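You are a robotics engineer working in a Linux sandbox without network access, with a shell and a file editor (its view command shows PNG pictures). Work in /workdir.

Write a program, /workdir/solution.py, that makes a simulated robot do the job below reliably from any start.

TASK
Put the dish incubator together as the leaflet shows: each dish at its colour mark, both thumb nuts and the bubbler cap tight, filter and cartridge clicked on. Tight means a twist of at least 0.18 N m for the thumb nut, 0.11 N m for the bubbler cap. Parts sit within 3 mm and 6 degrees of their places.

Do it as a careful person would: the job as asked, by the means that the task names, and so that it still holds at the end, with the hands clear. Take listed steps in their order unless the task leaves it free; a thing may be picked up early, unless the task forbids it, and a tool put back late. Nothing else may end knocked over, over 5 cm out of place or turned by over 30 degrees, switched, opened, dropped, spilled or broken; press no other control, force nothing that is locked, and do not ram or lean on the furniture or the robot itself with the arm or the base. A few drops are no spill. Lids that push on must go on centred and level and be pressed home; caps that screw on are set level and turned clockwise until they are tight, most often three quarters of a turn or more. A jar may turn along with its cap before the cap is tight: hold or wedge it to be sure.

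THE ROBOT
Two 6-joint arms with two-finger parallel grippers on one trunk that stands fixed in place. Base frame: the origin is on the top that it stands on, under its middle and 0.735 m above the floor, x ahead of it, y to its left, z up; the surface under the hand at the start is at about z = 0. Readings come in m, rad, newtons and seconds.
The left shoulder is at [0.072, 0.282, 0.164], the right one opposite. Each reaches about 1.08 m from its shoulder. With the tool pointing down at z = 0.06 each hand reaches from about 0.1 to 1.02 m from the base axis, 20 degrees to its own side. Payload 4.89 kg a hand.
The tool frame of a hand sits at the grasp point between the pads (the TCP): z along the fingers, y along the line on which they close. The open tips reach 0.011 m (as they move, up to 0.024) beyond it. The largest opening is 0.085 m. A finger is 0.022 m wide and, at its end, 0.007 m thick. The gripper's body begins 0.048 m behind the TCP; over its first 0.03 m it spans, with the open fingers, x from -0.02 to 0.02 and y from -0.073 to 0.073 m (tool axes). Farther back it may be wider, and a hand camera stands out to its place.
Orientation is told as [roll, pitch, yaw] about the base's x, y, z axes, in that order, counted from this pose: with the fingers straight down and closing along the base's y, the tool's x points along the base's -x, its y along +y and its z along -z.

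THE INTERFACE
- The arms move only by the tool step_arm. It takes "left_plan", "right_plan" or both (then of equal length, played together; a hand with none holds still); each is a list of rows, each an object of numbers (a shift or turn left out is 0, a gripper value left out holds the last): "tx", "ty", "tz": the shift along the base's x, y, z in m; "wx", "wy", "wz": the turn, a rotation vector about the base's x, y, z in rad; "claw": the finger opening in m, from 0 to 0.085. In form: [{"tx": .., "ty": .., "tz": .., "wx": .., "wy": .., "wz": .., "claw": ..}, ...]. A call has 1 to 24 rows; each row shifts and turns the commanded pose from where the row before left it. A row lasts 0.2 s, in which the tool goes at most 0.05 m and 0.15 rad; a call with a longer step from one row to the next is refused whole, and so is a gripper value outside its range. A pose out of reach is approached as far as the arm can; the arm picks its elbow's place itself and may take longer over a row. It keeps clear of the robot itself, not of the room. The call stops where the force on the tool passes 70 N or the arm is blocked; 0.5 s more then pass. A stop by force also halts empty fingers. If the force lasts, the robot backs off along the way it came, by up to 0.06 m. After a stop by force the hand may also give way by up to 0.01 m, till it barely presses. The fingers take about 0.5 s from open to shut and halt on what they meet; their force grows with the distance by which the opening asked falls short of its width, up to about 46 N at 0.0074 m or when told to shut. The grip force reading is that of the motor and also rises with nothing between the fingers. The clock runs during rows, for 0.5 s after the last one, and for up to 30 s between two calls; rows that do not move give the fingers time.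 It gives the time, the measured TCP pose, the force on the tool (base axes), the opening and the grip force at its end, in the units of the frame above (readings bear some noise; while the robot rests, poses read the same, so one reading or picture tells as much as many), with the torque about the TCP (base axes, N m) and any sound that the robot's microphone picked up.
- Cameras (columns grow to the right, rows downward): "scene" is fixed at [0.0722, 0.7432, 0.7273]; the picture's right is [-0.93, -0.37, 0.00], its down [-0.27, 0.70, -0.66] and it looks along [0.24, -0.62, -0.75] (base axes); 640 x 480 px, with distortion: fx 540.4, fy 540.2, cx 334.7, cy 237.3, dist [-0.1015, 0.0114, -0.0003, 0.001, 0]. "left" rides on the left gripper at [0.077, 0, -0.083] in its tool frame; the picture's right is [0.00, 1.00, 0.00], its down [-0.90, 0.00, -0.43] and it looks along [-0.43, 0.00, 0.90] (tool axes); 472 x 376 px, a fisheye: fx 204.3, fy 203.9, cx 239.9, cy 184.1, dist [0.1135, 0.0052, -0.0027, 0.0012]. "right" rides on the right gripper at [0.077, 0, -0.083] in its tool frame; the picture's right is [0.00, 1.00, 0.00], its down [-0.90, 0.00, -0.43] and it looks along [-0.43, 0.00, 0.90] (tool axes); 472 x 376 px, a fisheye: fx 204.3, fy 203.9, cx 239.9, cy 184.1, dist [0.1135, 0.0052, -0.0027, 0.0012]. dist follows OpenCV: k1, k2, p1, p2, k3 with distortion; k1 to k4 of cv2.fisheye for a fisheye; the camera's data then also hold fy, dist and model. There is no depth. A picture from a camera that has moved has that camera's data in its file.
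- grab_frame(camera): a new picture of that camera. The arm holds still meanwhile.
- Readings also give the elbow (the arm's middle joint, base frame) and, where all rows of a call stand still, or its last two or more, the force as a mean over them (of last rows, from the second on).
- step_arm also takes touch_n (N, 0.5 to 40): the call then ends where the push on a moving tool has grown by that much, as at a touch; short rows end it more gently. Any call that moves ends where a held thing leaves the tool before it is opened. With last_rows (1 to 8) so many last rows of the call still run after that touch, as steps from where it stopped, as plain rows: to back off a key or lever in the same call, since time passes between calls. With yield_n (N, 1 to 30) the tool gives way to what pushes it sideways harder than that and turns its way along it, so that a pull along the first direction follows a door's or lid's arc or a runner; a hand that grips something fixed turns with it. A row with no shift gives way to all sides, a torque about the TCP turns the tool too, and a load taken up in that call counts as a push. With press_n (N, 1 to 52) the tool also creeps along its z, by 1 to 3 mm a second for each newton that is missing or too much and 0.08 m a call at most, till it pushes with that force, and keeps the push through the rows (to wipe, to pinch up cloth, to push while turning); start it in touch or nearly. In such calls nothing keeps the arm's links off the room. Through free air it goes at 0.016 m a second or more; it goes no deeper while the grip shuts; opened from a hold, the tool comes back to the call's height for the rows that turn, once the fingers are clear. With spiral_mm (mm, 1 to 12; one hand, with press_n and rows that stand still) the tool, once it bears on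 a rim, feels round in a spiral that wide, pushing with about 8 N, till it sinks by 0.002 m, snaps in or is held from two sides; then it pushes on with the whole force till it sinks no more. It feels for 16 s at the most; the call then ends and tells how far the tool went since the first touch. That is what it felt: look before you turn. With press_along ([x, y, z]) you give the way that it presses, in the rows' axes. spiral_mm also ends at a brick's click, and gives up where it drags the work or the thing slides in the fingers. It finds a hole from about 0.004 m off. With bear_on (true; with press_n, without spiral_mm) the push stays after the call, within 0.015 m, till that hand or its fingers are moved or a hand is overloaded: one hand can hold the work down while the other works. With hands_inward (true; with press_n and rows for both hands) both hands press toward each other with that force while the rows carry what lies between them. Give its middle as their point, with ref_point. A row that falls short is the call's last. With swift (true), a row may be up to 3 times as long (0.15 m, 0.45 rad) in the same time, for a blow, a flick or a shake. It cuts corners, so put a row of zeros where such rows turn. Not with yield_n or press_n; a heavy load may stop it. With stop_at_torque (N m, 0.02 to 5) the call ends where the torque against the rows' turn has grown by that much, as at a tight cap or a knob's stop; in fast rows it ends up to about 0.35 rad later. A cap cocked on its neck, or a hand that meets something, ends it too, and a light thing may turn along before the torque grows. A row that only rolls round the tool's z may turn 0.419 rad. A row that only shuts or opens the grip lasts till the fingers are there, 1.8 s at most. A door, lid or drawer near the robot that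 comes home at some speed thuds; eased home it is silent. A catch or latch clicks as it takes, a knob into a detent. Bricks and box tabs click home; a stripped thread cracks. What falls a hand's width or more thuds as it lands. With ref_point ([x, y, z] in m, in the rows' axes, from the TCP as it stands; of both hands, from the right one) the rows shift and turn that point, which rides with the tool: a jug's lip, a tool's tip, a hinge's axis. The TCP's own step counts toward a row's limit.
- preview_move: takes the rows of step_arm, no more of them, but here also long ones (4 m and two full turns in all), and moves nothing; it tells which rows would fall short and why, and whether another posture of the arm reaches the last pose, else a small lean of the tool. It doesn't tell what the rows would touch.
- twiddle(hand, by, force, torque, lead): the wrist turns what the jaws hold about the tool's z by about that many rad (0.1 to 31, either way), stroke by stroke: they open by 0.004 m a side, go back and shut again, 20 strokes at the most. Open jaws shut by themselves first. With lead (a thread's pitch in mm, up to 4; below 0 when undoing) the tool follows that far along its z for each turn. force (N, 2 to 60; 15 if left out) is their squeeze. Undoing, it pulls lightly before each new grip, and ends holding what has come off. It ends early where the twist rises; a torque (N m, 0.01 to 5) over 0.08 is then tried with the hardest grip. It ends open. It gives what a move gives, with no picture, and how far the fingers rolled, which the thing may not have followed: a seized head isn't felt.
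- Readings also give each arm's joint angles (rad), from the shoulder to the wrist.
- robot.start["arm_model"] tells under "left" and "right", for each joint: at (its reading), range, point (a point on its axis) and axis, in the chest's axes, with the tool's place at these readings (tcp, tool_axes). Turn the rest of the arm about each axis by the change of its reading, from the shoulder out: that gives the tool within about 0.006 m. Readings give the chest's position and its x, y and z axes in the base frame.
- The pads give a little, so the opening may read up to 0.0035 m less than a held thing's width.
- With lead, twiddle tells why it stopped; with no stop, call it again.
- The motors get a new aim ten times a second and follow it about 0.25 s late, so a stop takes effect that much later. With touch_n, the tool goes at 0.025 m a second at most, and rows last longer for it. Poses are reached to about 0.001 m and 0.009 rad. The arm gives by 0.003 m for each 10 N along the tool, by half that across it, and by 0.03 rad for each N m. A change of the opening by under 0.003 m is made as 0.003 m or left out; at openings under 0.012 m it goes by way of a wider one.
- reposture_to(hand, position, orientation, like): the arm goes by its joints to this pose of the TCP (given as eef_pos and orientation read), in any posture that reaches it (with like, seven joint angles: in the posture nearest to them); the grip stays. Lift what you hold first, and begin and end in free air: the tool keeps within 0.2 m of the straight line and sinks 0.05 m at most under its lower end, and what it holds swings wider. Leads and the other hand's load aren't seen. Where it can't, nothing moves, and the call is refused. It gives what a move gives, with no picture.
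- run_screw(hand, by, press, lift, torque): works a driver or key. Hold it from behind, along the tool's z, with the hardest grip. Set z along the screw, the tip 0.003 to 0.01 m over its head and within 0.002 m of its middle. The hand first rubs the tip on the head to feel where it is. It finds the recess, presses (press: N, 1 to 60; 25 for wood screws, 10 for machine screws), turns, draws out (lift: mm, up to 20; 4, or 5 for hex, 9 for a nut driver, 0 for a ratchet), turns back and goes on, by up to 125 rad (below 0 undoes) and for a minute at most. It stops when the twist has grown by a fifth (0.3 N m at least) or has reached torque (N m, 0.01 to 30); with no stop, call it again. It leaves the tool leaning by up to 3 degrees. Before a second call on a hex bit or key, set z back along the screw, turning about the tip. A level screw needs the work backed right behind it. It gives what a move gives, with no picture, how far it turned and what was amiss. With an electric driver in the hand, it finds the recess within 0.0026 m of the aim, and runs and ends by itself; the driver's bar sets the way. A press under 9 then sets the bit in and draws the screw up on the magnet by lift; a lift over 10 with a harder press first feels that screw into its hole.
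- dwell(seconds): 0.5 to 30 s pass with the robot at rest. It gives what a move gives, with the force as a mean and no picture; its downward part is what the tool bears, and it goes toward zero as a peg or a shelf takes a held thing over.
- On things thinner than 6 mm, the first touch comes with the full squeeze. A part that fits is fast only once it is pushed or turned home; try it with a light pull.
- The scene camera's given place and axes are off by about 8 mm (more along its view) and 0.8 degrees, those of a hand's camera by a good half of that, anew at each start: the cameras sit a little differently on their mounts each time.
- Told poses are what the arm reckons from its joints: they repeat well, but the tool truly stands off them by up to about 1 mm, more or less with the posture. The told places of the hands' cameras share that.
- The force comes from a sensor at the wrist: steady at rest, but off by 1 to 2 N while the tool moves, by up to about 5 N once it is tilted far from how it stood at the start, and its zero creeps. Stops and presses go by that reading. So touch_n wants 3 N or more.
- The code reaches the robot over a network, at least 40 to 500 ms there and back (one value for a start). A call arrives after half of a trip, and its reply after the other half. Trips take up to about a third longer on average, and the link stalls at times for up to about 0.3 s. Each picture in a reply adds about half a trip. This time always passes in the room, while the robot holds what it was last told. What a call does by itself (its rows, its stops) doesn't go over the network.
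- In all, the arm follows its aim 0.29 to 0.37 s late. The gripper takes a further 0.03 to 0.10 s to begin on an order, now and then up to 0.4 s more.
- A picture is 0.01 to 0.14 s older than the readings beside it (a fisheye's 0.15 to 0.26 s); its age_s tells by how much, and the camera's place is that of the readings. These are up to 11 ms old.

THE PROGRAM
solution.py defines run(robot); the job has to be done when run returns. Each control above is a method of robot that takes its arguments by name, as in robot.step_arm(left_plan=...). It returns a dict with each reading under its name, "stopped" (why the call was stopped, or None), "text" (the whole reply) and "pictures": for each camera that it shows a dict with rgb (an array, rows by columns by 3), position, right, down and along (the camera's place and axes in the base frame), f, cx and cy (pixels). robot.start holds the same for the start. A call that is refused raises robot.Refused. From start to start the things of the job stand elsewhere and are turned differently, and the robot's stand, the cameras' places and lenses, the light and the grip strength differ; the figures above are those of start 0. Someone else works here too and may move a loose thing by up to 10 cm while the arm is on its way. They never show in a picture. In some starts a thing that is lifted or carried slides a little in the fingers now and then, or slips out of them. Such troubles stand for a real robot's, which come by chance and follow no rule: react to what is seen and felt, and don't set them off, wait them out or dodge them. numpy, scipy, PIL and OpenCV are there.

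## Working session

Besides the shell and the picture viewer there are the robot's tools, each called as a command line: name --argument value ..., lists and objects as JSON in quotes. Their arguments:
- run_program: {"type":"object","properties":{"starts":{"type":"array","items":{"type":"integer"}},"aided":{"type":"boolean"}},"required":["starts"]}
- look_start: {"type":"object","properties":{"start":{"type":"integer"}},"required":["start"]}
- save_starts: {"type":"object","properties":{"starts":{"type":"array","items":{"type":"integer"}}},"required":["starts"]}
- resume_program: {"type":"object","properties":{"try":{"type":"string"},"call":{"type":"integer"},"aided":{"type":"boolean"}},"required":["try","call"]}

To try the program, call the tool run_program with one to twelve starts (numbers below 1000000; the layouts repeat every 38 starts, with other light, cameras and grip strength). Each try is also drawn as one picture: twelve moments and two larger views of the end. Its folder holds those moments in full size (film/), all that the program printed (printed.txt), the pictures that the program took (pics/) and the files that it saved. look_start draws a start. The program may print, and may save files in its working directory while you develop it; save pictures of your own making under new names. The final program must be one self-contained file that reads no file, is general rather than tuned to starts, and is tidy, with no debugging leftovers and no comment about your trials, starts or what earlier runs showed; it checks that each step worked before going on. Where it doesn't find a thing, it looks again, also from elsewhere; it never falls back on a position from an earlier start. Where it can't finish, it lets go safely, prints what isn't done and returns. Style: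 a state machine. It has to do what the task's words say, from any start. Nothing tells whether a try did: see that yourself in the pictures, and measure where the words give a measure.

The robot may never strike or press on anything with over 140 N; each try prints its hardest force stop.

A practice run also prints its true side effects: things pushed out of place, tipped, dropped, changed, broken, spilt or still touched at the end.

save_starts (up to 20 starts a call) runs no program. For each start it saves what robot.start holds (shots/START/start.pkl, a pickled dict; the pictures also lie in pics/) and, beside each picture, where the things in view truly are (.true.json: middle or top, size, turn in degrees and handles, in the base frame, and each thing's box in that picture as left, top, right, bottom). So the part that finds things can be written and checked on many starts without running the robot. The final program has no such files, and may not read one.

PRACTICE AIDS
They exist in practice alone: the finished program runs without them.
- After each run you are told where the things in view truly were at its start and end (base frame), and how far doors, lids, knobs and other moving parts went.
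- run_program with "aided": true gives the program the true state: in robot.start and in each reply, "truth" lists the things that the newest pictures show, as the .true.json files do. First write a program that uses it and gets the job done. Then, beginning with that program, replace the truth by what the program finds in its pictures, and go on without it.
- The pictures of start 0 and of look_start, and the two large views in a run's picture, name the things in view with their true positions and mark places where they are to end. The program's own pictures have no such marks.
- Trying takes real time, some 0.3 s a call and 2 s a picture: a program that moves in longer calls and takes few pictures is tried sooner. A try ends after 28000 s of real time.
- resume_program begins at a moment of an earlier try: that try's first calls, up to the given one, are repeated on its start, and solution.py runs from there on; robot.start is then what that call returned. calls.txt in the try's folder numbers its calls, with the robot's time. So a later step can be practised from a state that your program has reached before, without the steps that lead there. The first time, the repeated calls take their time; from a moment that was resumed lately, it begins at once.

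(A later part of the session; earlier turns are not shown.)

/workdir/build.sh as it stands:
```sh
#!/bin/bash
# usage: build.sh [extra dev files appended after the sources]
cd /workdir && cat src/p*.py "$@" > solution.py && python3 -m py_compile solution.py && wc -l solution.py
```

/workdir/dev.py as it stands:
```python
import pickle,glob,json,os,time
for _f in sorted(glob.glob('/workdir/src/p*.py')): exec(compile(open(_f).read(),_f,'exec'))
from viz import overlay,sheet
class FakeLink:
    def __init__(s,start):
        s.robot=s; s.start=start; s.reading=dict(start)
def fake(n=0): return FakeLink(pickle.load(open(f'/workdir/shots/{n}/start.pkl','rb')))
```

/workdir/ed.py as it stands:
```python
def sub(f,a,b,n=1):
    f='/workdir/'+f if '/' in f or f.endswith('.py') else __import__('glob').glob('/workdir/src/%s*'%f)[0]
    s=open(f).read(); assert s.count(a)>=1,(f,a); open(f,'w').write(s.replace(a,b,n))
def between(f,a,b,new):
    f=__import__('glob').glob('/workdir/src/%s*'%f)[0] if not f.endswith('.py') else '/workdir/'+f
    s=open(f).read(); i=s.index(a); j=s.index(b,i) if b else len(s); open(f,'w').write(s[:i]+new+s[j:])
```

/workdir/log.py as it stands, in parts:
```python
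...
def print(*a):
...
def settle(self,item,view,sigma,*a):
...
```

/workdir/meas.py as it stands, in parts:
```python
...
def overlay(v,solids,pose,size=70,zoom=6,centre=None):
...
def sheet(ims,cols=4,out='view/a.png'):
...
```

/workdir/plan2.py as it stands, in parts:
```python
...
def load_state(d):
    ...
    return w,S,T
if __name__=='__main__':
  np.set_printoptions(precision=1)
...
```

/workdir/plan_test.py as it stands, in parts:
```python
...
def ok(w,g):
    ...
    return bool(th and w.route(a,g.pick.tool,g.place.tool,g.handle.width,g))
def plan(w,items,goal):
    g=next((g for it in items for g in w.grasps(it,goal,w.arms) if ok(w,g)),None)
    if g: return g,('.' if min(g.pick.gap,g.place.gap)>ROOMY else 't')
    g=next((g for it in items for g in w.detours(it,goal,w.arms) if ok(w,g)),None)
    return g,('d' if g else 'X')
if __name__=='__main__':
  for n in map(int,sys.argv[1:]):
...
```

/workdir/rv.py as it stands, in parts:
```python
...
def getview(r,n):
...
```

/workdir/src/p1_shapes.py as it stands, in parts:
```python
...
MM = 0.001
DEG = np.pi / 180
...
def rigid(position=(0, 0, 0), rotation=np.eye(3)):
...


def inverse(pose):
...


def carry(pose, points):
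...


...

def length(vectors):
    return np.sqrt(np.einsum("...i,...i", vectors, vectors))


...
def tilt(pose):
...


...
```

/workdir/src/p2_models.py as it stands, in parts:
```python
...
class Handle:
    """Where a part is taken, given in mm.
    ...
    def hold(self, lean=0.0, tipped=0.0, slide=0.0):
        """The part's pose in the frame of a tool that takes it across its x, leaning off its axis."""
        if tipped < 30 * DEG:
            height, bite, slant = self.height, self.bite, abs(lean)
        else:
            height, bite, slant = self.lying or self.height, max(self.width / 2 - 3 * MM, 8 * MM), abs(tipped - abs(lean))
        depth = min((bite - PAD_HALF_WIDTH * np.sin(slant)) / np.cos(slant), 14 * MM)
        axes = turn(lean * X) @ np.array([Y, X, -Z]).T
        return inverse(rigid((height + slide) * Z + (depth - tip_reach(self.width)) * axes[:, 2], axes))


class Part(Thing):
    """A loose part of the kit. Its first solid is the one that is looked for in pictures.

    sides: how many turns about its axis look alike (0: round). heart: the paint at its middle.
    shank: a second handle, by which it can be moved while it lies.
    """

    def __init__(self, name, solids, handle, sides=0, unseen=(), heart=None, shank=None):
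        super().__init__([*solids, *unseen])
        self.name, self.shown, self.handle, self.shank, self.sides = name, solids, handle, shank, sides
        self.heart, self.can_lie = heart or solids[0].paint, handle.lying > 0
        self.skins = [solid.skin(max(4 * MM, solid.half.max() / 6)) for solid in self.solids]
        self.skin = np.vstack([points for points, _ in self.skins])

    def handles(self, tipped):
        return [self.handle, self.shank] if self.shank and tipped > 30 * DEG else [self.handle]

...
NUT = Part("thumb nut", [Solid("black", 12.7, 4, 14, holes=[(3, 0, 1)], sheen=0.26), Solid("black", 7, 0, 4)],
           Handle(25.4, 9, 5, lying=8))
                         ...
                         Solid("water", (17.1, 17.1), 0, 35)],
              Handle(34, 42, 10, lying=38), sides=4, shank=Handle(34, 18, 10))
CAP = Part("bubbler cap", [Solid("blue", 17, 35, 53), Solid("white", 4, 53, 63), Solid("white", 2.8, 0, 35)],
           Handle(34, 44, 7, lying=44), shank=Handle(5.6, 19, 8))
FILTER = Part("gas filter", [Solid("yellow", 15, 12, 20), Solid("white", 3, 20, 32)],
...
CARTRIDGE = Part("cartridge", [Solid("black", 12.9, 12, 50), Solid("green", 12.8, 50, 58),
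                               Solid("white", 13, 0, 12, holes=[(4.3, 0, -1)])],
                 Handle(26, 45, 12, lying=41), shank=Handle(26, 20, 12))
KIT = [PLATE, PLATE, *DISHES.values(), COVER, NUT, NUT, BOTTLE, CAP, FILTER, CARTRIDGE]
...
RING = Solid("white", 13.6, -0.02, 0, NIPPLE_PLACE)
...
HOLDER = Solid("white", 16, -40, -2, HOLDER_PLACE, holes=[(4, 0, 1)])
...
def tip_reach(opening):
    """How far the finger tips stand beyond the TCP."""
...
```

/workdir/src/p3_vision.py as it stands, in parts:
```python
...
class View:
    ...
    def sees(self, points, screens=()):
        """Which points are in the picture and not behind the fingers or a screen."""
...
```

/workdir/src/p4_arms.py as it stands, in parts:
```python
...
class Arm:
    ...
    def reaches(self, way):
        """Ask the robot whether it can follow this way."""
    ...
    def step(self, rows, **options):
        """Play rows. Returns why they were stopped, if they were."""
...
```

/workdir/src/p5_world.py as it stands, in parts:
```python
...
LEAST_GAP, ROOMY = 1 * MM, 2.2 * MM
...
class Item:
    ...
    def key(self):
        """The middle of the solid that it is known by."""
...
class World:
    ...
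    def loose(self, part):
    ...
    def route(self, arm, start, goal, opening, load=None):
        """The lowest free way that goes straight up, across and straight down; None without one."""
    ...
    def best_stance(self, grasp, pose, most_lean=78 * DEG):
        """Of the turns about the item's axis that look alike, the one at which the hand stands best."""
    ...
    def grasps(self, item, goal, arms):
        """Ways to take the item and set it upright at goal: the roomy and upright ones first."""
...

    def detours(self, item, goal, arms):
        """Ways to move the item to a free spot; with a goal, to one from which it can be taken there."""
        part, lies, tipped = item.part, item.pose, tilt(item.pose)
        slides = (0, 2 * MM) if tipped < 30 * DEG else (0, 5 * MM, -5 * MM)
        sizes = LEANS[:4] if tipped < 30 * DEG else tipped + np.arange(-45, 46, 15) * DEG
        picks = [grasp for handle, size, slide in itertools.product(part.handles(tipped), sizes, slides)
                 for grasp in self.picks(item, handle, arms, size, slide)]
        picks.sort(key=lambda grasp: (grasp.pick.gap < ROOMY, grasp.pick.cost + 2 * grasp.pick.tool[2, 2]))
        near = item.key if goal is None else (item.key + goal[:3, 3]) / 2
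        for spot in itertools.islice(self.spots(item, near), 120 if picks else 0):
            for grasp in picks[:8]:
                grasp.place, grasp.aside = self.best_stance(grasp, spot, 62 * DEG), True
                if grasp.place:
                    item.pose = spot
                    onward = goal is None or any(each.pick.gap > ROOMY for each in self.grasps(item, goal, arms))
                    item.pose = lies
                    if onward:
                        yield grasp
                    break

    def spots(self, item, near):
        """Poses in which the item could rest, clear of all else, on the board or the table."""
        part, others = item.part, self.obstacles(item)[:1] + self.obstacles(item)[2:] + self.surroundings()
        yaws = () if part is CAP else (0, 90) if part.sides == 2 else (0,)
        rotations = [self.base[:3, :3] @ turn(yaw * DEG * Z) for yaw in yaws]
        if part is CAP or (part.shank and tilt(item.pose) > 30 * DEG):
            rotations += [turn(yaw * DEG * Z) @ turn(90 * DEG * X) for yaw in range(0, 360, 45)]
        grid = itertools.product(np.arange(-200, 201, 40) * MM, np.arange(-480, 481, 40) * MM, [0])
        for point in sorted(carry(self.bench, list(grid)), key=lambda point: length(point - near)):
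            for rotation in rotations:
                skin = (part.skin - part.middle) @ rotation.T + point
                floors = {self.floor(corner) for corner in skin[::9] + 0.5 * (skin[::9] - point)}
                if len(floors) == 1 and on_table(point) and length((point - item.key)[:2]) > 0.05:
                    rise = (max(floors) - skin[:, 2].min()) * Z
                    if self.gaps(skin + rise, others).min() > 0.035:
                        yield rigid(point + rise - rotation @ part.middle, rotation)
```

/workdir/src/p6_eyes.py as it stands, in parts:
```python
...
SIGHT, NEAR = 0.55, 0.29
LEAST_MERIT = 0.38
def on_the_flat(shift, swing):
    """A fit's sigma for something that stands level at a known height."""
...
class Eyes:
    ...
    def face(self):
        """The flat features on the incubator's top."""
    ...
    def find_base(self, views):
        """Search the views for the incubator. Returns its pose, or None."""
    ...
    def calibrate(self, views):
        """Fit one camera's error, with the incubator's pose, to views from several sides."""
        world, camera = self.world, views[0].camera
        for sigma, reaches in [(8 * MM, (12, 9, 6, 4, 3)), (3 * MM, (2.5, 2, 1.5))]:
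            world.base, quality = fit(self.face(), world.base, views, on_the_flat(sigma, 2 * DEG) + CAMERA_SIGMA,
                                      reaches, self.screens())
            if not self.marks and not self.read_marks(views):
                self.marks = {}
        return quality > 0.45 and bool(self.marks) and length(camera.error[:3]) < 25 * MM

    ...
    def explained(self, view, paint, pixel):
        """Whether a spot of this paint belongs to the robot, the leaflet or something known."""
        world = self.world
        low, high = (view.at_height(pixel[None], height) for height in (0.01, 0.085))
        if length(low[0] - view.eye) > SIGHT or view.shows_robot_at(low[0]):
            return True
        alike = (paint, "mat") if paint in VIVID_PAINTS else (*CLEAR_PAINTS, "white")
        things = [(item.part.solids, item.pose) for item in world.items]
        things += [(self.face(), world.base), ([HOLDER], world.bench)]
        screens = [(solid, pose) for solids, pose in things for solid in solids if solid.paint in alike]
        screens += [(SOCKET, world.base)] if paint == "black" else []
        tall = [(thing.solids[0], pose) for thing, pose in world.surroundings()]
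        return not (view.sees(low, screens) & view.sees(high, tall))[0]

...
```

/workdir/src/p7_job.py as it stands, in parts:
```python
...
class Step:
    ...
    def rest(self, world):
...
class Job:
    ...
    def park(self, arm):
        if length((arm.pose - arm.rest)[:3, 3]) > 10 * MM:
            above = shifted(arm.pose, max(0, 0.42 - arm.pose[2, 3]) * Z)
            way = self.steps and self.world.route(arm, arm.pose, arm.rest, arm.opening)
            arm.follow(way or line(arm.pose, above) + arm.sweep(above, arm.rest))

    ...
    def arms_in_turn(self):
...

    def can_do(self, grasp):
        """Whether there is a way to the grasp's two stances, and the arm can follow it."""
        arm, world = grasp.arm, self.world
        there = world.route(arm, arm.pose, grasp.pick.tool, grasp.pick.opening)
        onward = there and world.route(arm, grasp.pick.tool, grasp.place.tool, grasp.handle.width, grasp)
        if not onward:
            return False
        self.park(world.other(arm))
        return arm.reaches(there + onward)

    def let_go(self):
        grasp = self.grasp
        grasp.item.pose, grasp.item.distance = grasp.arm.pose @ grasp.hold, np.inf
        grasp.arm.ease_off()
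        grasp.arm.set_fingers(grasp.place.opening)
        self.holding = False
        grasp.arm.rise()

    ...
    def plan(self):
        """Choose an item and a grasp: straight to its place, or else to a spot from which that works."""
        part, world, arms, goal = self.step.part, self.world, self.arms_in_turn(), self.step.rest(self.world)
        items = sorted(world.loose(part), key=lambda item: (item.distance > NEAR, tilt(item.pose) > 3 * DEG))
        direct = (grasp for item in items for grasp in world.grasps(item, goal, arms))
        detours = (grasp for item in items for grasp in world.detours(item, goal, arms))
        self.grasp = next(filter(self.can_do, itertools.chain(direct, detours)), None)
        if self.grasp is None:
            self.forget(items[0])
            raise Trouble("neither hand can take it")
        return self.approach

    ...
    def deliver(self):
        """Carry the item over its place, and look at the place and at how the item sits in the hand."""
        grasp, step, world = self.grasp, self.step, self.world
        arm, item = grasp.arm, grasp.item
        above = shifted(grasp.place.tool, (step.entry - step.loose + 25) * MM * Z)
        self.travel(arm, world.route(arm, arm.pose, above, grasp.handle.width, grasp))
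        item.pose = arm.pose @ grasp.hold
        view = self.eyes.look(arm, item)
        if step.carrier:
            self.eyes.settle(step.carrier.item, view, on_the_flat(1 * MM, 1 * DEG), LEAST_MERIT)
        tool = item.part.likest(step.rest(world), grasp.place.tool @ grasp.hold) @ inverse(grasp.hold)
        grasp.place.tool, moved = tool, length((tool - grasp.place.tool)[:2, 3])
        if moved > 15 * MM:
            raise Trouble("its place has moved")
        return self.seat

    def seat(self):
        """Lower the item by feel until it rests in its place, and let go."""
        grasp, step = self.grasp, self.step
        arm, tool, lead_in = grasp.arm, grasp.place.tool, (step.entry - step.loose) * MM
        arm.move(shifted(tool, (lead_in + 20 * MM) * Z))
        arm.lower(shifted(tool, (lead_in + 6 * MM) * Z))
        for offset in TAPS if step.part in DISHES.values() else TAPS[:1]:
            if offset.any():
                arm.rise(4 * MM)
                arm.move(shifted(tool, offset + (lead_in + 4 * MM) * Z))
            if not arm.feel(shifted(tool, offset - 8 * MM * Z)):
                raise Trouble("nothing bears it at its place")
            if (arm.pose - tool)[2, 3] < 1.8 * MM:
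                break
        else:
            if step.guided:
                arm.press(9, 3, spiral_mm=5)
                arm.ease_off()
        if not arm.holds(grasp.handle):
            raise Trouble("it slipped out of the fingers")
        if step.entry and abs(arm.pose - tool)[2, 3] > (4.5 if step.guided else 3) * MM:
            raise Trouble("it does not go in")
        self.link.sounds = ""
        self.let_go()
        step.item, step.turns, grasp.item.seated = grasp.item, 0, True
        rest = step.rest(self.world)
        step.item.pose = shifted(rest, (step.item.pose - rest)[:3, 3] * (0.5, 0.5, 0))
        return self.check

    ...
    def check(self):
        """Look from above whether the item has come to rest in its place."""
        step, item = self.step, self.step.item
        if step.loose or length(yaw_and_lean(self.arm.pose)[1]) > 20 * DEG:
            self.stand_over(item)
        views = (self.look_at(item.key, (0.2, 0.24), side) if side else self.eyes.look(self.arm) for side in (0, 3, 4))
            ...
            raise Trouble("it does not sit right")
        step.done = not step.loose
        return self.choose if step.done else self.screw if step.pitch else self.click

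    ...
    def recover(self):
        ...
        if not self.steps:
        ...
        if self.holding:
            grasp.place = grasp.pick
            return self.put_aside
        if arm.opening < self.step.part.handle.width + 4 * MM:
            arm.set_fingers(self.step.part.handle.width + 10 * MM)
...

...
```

View /workdir/runs/026_start108/film.png

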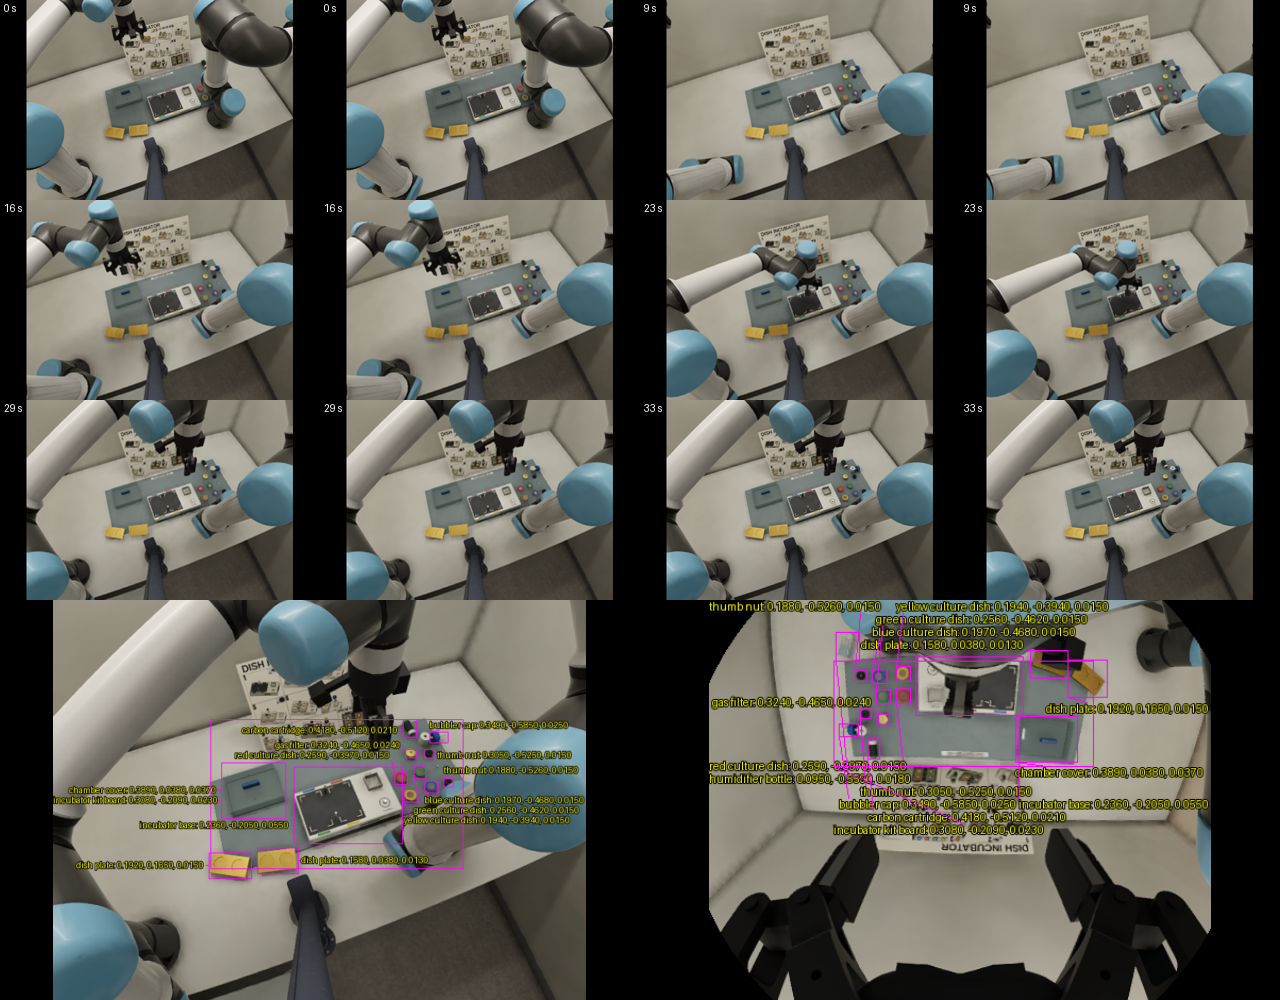

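```bash
cd /workdir && cat > e1.py <<'EOF'
from ed import *
sub('p7','way = self.steps and self.world.route(','way = self.world.base is not None and self.world.route(')
sub('p6','''        world, camera = self.world, views[0].camera
''','''        world, camera, found = self.world, views[0].camera, self.find_base(views)
        if found is not None:
            world.base = world.bench = found
''')
EOF
python3 e1.py; python3 t20.py | grep -v "^q\|^ *\[" | head -3; cat > t21.py <<'EOF'
from plan2 import *
ims=[]
for d,part in (('runs/026_start65',CAP),('runs/026_start68',CARTRIDGE),('runs/026_start66',NUT)):
    w,S,T=load_state(d); it=min(w.loose(part),key=lambda i:i.key[0])
    V=sorted([getview(os.path.abspath(d),n) for n in range(6,13)],key=lambda v:length(v.eye-it.key)+9*(not v.sees(it.key[None])[0]))
    for v in V[:2]: ims.append(overlay(v,part.shown,it.pose,70 if part is not NUT else 30))
    print(carry(inverse(w.bench),it.key)/MM,(inverse(w.bench)@it.pose)[:3,2])
sheet(ims,6)
EOF
python3 t21.py
```

```text
white [157. 156. 145.] [ 0.22  -0.209  0.048] [ 0.236 -0.203  0.048]
True {'blue': (69, 93), 'red': (69, 7), 'green': (-69, 93), 'yellow': (-69, 7)} [ 0.    -0.001 -0.003  0.005  0.    -0.003  0.001 -0.003 -0.003]
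23 [array([ 0.214, -0.216,  0.14 ]), array([ 0.222, -0.184,  0.152]), array([ 0.231, -0.153,  0.163]), array([ 0.239, -0.122,  0.175])]
[ 102.7   -341.003  -23.029] [-0.936  0.353 -0.   ]
[ 145.925 -297.23   -27.16 ] [-0.778  0.628 -0.   ]
[ -21.714 -320.764  -31.   ] [-0.  0.  1.]
```

View /workdir/view/a.png

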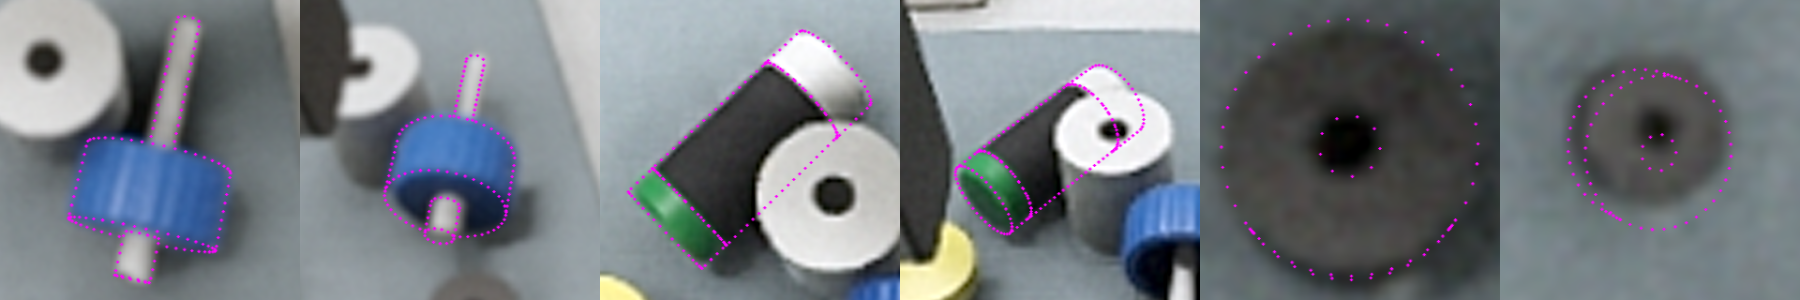

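```bash
cd /workdir && cat > e1.py <<'EOF'
from ed import *
sub('p2','''class Part(Thing):''','''class Ends(Handle):
    """The two ends of a lying part, as a handle."""

    def __init__(self, width, bite):
        super().__init__(width, width / 2, bite)

    def hold(self, lean=0.0, tipped=0.0, slide=0.0):
        way = np.copysign(1, lean)
        return inverse(rigid(self.height * Z + (self.bite - tip_reach(self.width)) * Y, np.array([-way * X, way * Z, Y]).T))

    def variants(self, tipped):
        return [(90 * DEG, 0)]


class Part(Thing):''')
sub('p2','''        return inverse(rigid((height + slide) * Z + (depth - tip_reach(self.width)) * axes[:, 2], axes))
''','''        return inverse(rigid((height + slide) * Z + (depth - tip_reach(self.width)) * axes[:, 2], axes))

    def variants(self, tipped):
        """The leans and slides at which a part that is tipped by this angle may be lifted."""
        if tipped < 30 * DEG:
            return itertools.product(np.arange(0, 46, 15) * DEG, (0, 2 * MM))
        return itertools.product(tipped + np.arange(-45, 46, 15) * DEG, (0, 5 * MM, -5 * MM))
''')
sub('p2','shank: a second handle, by which it can be moved while it lies.','spares: further handles, by which it can be moved while it lies.')
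sub('p2','heart=None, shank=None):','heart=None, spares=()):')
sub('p2','self.shank, self.sides = name, solids, handle, shank, sides','self.spares, self.sides = name, solids, handle, spares, sides')
sub('p2','return [self.handle, self.shank] if self.shank and tipped > 30 * DEG else [self.handle]','return [self.handle, *self.spares] if tipped > 30 * DEG else [self.handle]')
sub('p2','shank=Handle(5.6, 19, 8))','spares=[Handle(5.6, 19, 8), Ends(63, 11)])')
sub('p2','shank=Handle(26, 20, 12))','spares=[Handle(26, 20, 12), Ends(58, 9)])')
sub('p2','shank=Handle(34, 18, 10))','spares=[Handle(34, 18, 10), Ends(68, 11)])')
between('p5','    def detours(self','    def spots(self','''    def detours(self, item, goal, arms):
        """Ways to move the item to a free spot; with a goal, to one from which it can be taken there."""
        tipped = tilt(item.pose)
        picks = [grasp for handle in item.part.handles(tipped) for size, slide in handle.variants(tipped)
                 for grasp in self.picks(item, handle, arms, size, slide)]
        picks.sort(key=lambda grasp: (grasp.pick.gap < ROOMY, grasp.pick.cost + 2 * grasp.pick.tool[2, 2]))
        return self.asides(item, picks[:8], goal) if picks else ()

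    def asides(self, item, picks, goal):
        """These grasps, each time with a free spot as the place."""
        lies, near = item.pose, item.key if goal is None else (item.key + goal[:3, 3]) / 2
        for spot in itertools.islice(self.spots(item, near), 120):
            for grasp in picks:
                grasp.place, grasp.aside = self.best_stance(grasp, spot, 62 * DEG), True
                if grasp.place:
                    item.pose = spot
                    onward = goal is None or any(each.pick.gap > ROOMY for each in self.grasps(item, goal, self.arms))
                    item.pose = lies
                    if onward:
                        yield grasp
                    break

    def clearings(self, item, goal, arms):
        """Ways to move a loose neighbour that keeps the hands off the item."""
        items = self.items
        for other in items:
            if other is not item and not other.seated and length(other.key - item.key) < 0.16:
                self.items = [each for each in items if each is not other]
                helps = any(self.grasps(item, goal, arms))
                self.items = items
                if helps:
                    yield from self.detours(other, None, arms)

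    def ways(self, items, goal, arms):
        """All grasps that get one of these items nearer to goal, the direct ones first."""
        for plan, item in itertools.product((self.grasps, self.detours, self.clearings), items):
            yield from plan(item, goal, arms)

''')
sub('p5','(part.shank and','(part.spares and')
between('p7','''        part, world, arms, goal = self.step.part''','''        if self.grasp is None:''','''        items, goal = self.world.loose(self.step.part), self.step.rest(self.world)
        items.sort(key=lambda item: (item.distance > NEAR, tilt(item.pose) > 3 * DEG))
        self.grasp = next(filter(self.can_do, self.world.ways(items, goal, self.arms_in_turn())), None)
''')
sub('p7','''            grasp.place = grasp.pick
            return self.put_aside
''','''            grasp.item.pose = grasp.pick.tool @ grasp.hold
            if not any(map(self.can_do, self.world.asides(grasp.item, [grasp], None))):
                grasp.place = grasp.pick
            return self.put_aside
''')
between('p7','    def can_do(self','    def let_go','''    def can_do(self, grasp):
        """Whether there is a way to the grasp's stances, and the arm can follow it."""
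        arm, world = grasp.arm, self.world
        there = [arm.pose] if self.holding else world.route(arm, arm.pose, grasp.pick.tool, grasp.pick.opening)
        onward = there and world.route(arm, there[-1], grasp.place.tool, grasp.handle.width, grasp)
        if not onward:
            return False
        self.park(world.other(arm))
        return arm.reaches(there + onward)

''')
sub('p6','things += [(self.face(), world.base), ([HOLDER], world.bench)]','things += [([*self.face(), RING], world.base), ([HOLDER], world.bench)]')
sub('p7','''            self.eyes.settle(step.carrier.item, view, on_the_flat(1 * MM, 1 * DEG), LEAST_MERIT)
''','''            under, before = step.carrier.item, step.carrier.item.pose
            self.eyes.settle(under, view, on_the_flat(1 * MM, 1 * DEG), LEAST_MERIT)
            under.pose = midway(before, under.pose)
''')
sub('p7','''        step.done = not step.loose
''','''        if step.guided:
            item.pose = midway(felt, item.pose)
        step.done = not step.loose
''')
sub('p7','''        step, item = self.step, self.step.item
        if step.loose or''','''        step, item, felt = self.step, self.step.item, self.step.item.pose
        if step.loose or''')
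sub('p1','''def length(vectors):''','''def midway(first, second):
    return rigid((first + second)[:3, 3] / 2, second[:3, :3])


def length(vectors):''')
between('plan_test.py','def plan(','if __name__','''def plan(w,items,goal):
    g=next((g for g in w.ways(items,goal,w.arms) if ok(w,g)),None)
    if not g: return g,'X'
    if g.item not in items: return None,'c'
    return g,('e' if isinstance(g.handle,Ends) else 'd' if g.aside else '.' if min(g.pick.gap,g.place.gap)>ROOMY else 't')
''')
EOF
python3 e1.py; export OMP_NUM_THREADS=1; python3 plan2.py runs/026_start6[4-8] & python3 plan_test.py 1 2 7 9 12 19 26 27 29; wait; ./build.sh log.py; python3 -c "import solution"
```

```text
64 26 .......... bubbler cap:d . cartridge:e  []
1 .......... cap:.....e... cart:..XXddXX 13s
65 27 ........ ?. bubbler cap:e .. []
66 28 .......... bubbler cap:e .. [('thumb nut', 'err[ 0.6 -0.2 -1. ] tilt 0/10')]
2 .......... cap:_e____._. cart:..e..... 8s
67 29 .......... bubbler cap:e . cartridge:e  [('thumb nut', 'err[ 0.4  0.3 -1. ] tilt 0/10')]
68 30 .......... bubbler cap:d . cartridge:e  []
7 ........ nut:XXt.XX.X. cap:......... cart:........ 15s
9 ........ nut:..X.c.... cap:_de._..e. cart:...dddd. 20s
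12 .......... cap:......... cart:__dt__.e 7s
19 .......... cap:d.....d.. cart:d_d.._.e 12s
26 .......... cap:d.....e.. cart:de._.ed_ 12s
27 .......... cap:e__.____. cart:........ 7s
29 .......... cap:__e._.e_. cart:.....ee. 11s
1995 solution.py
```

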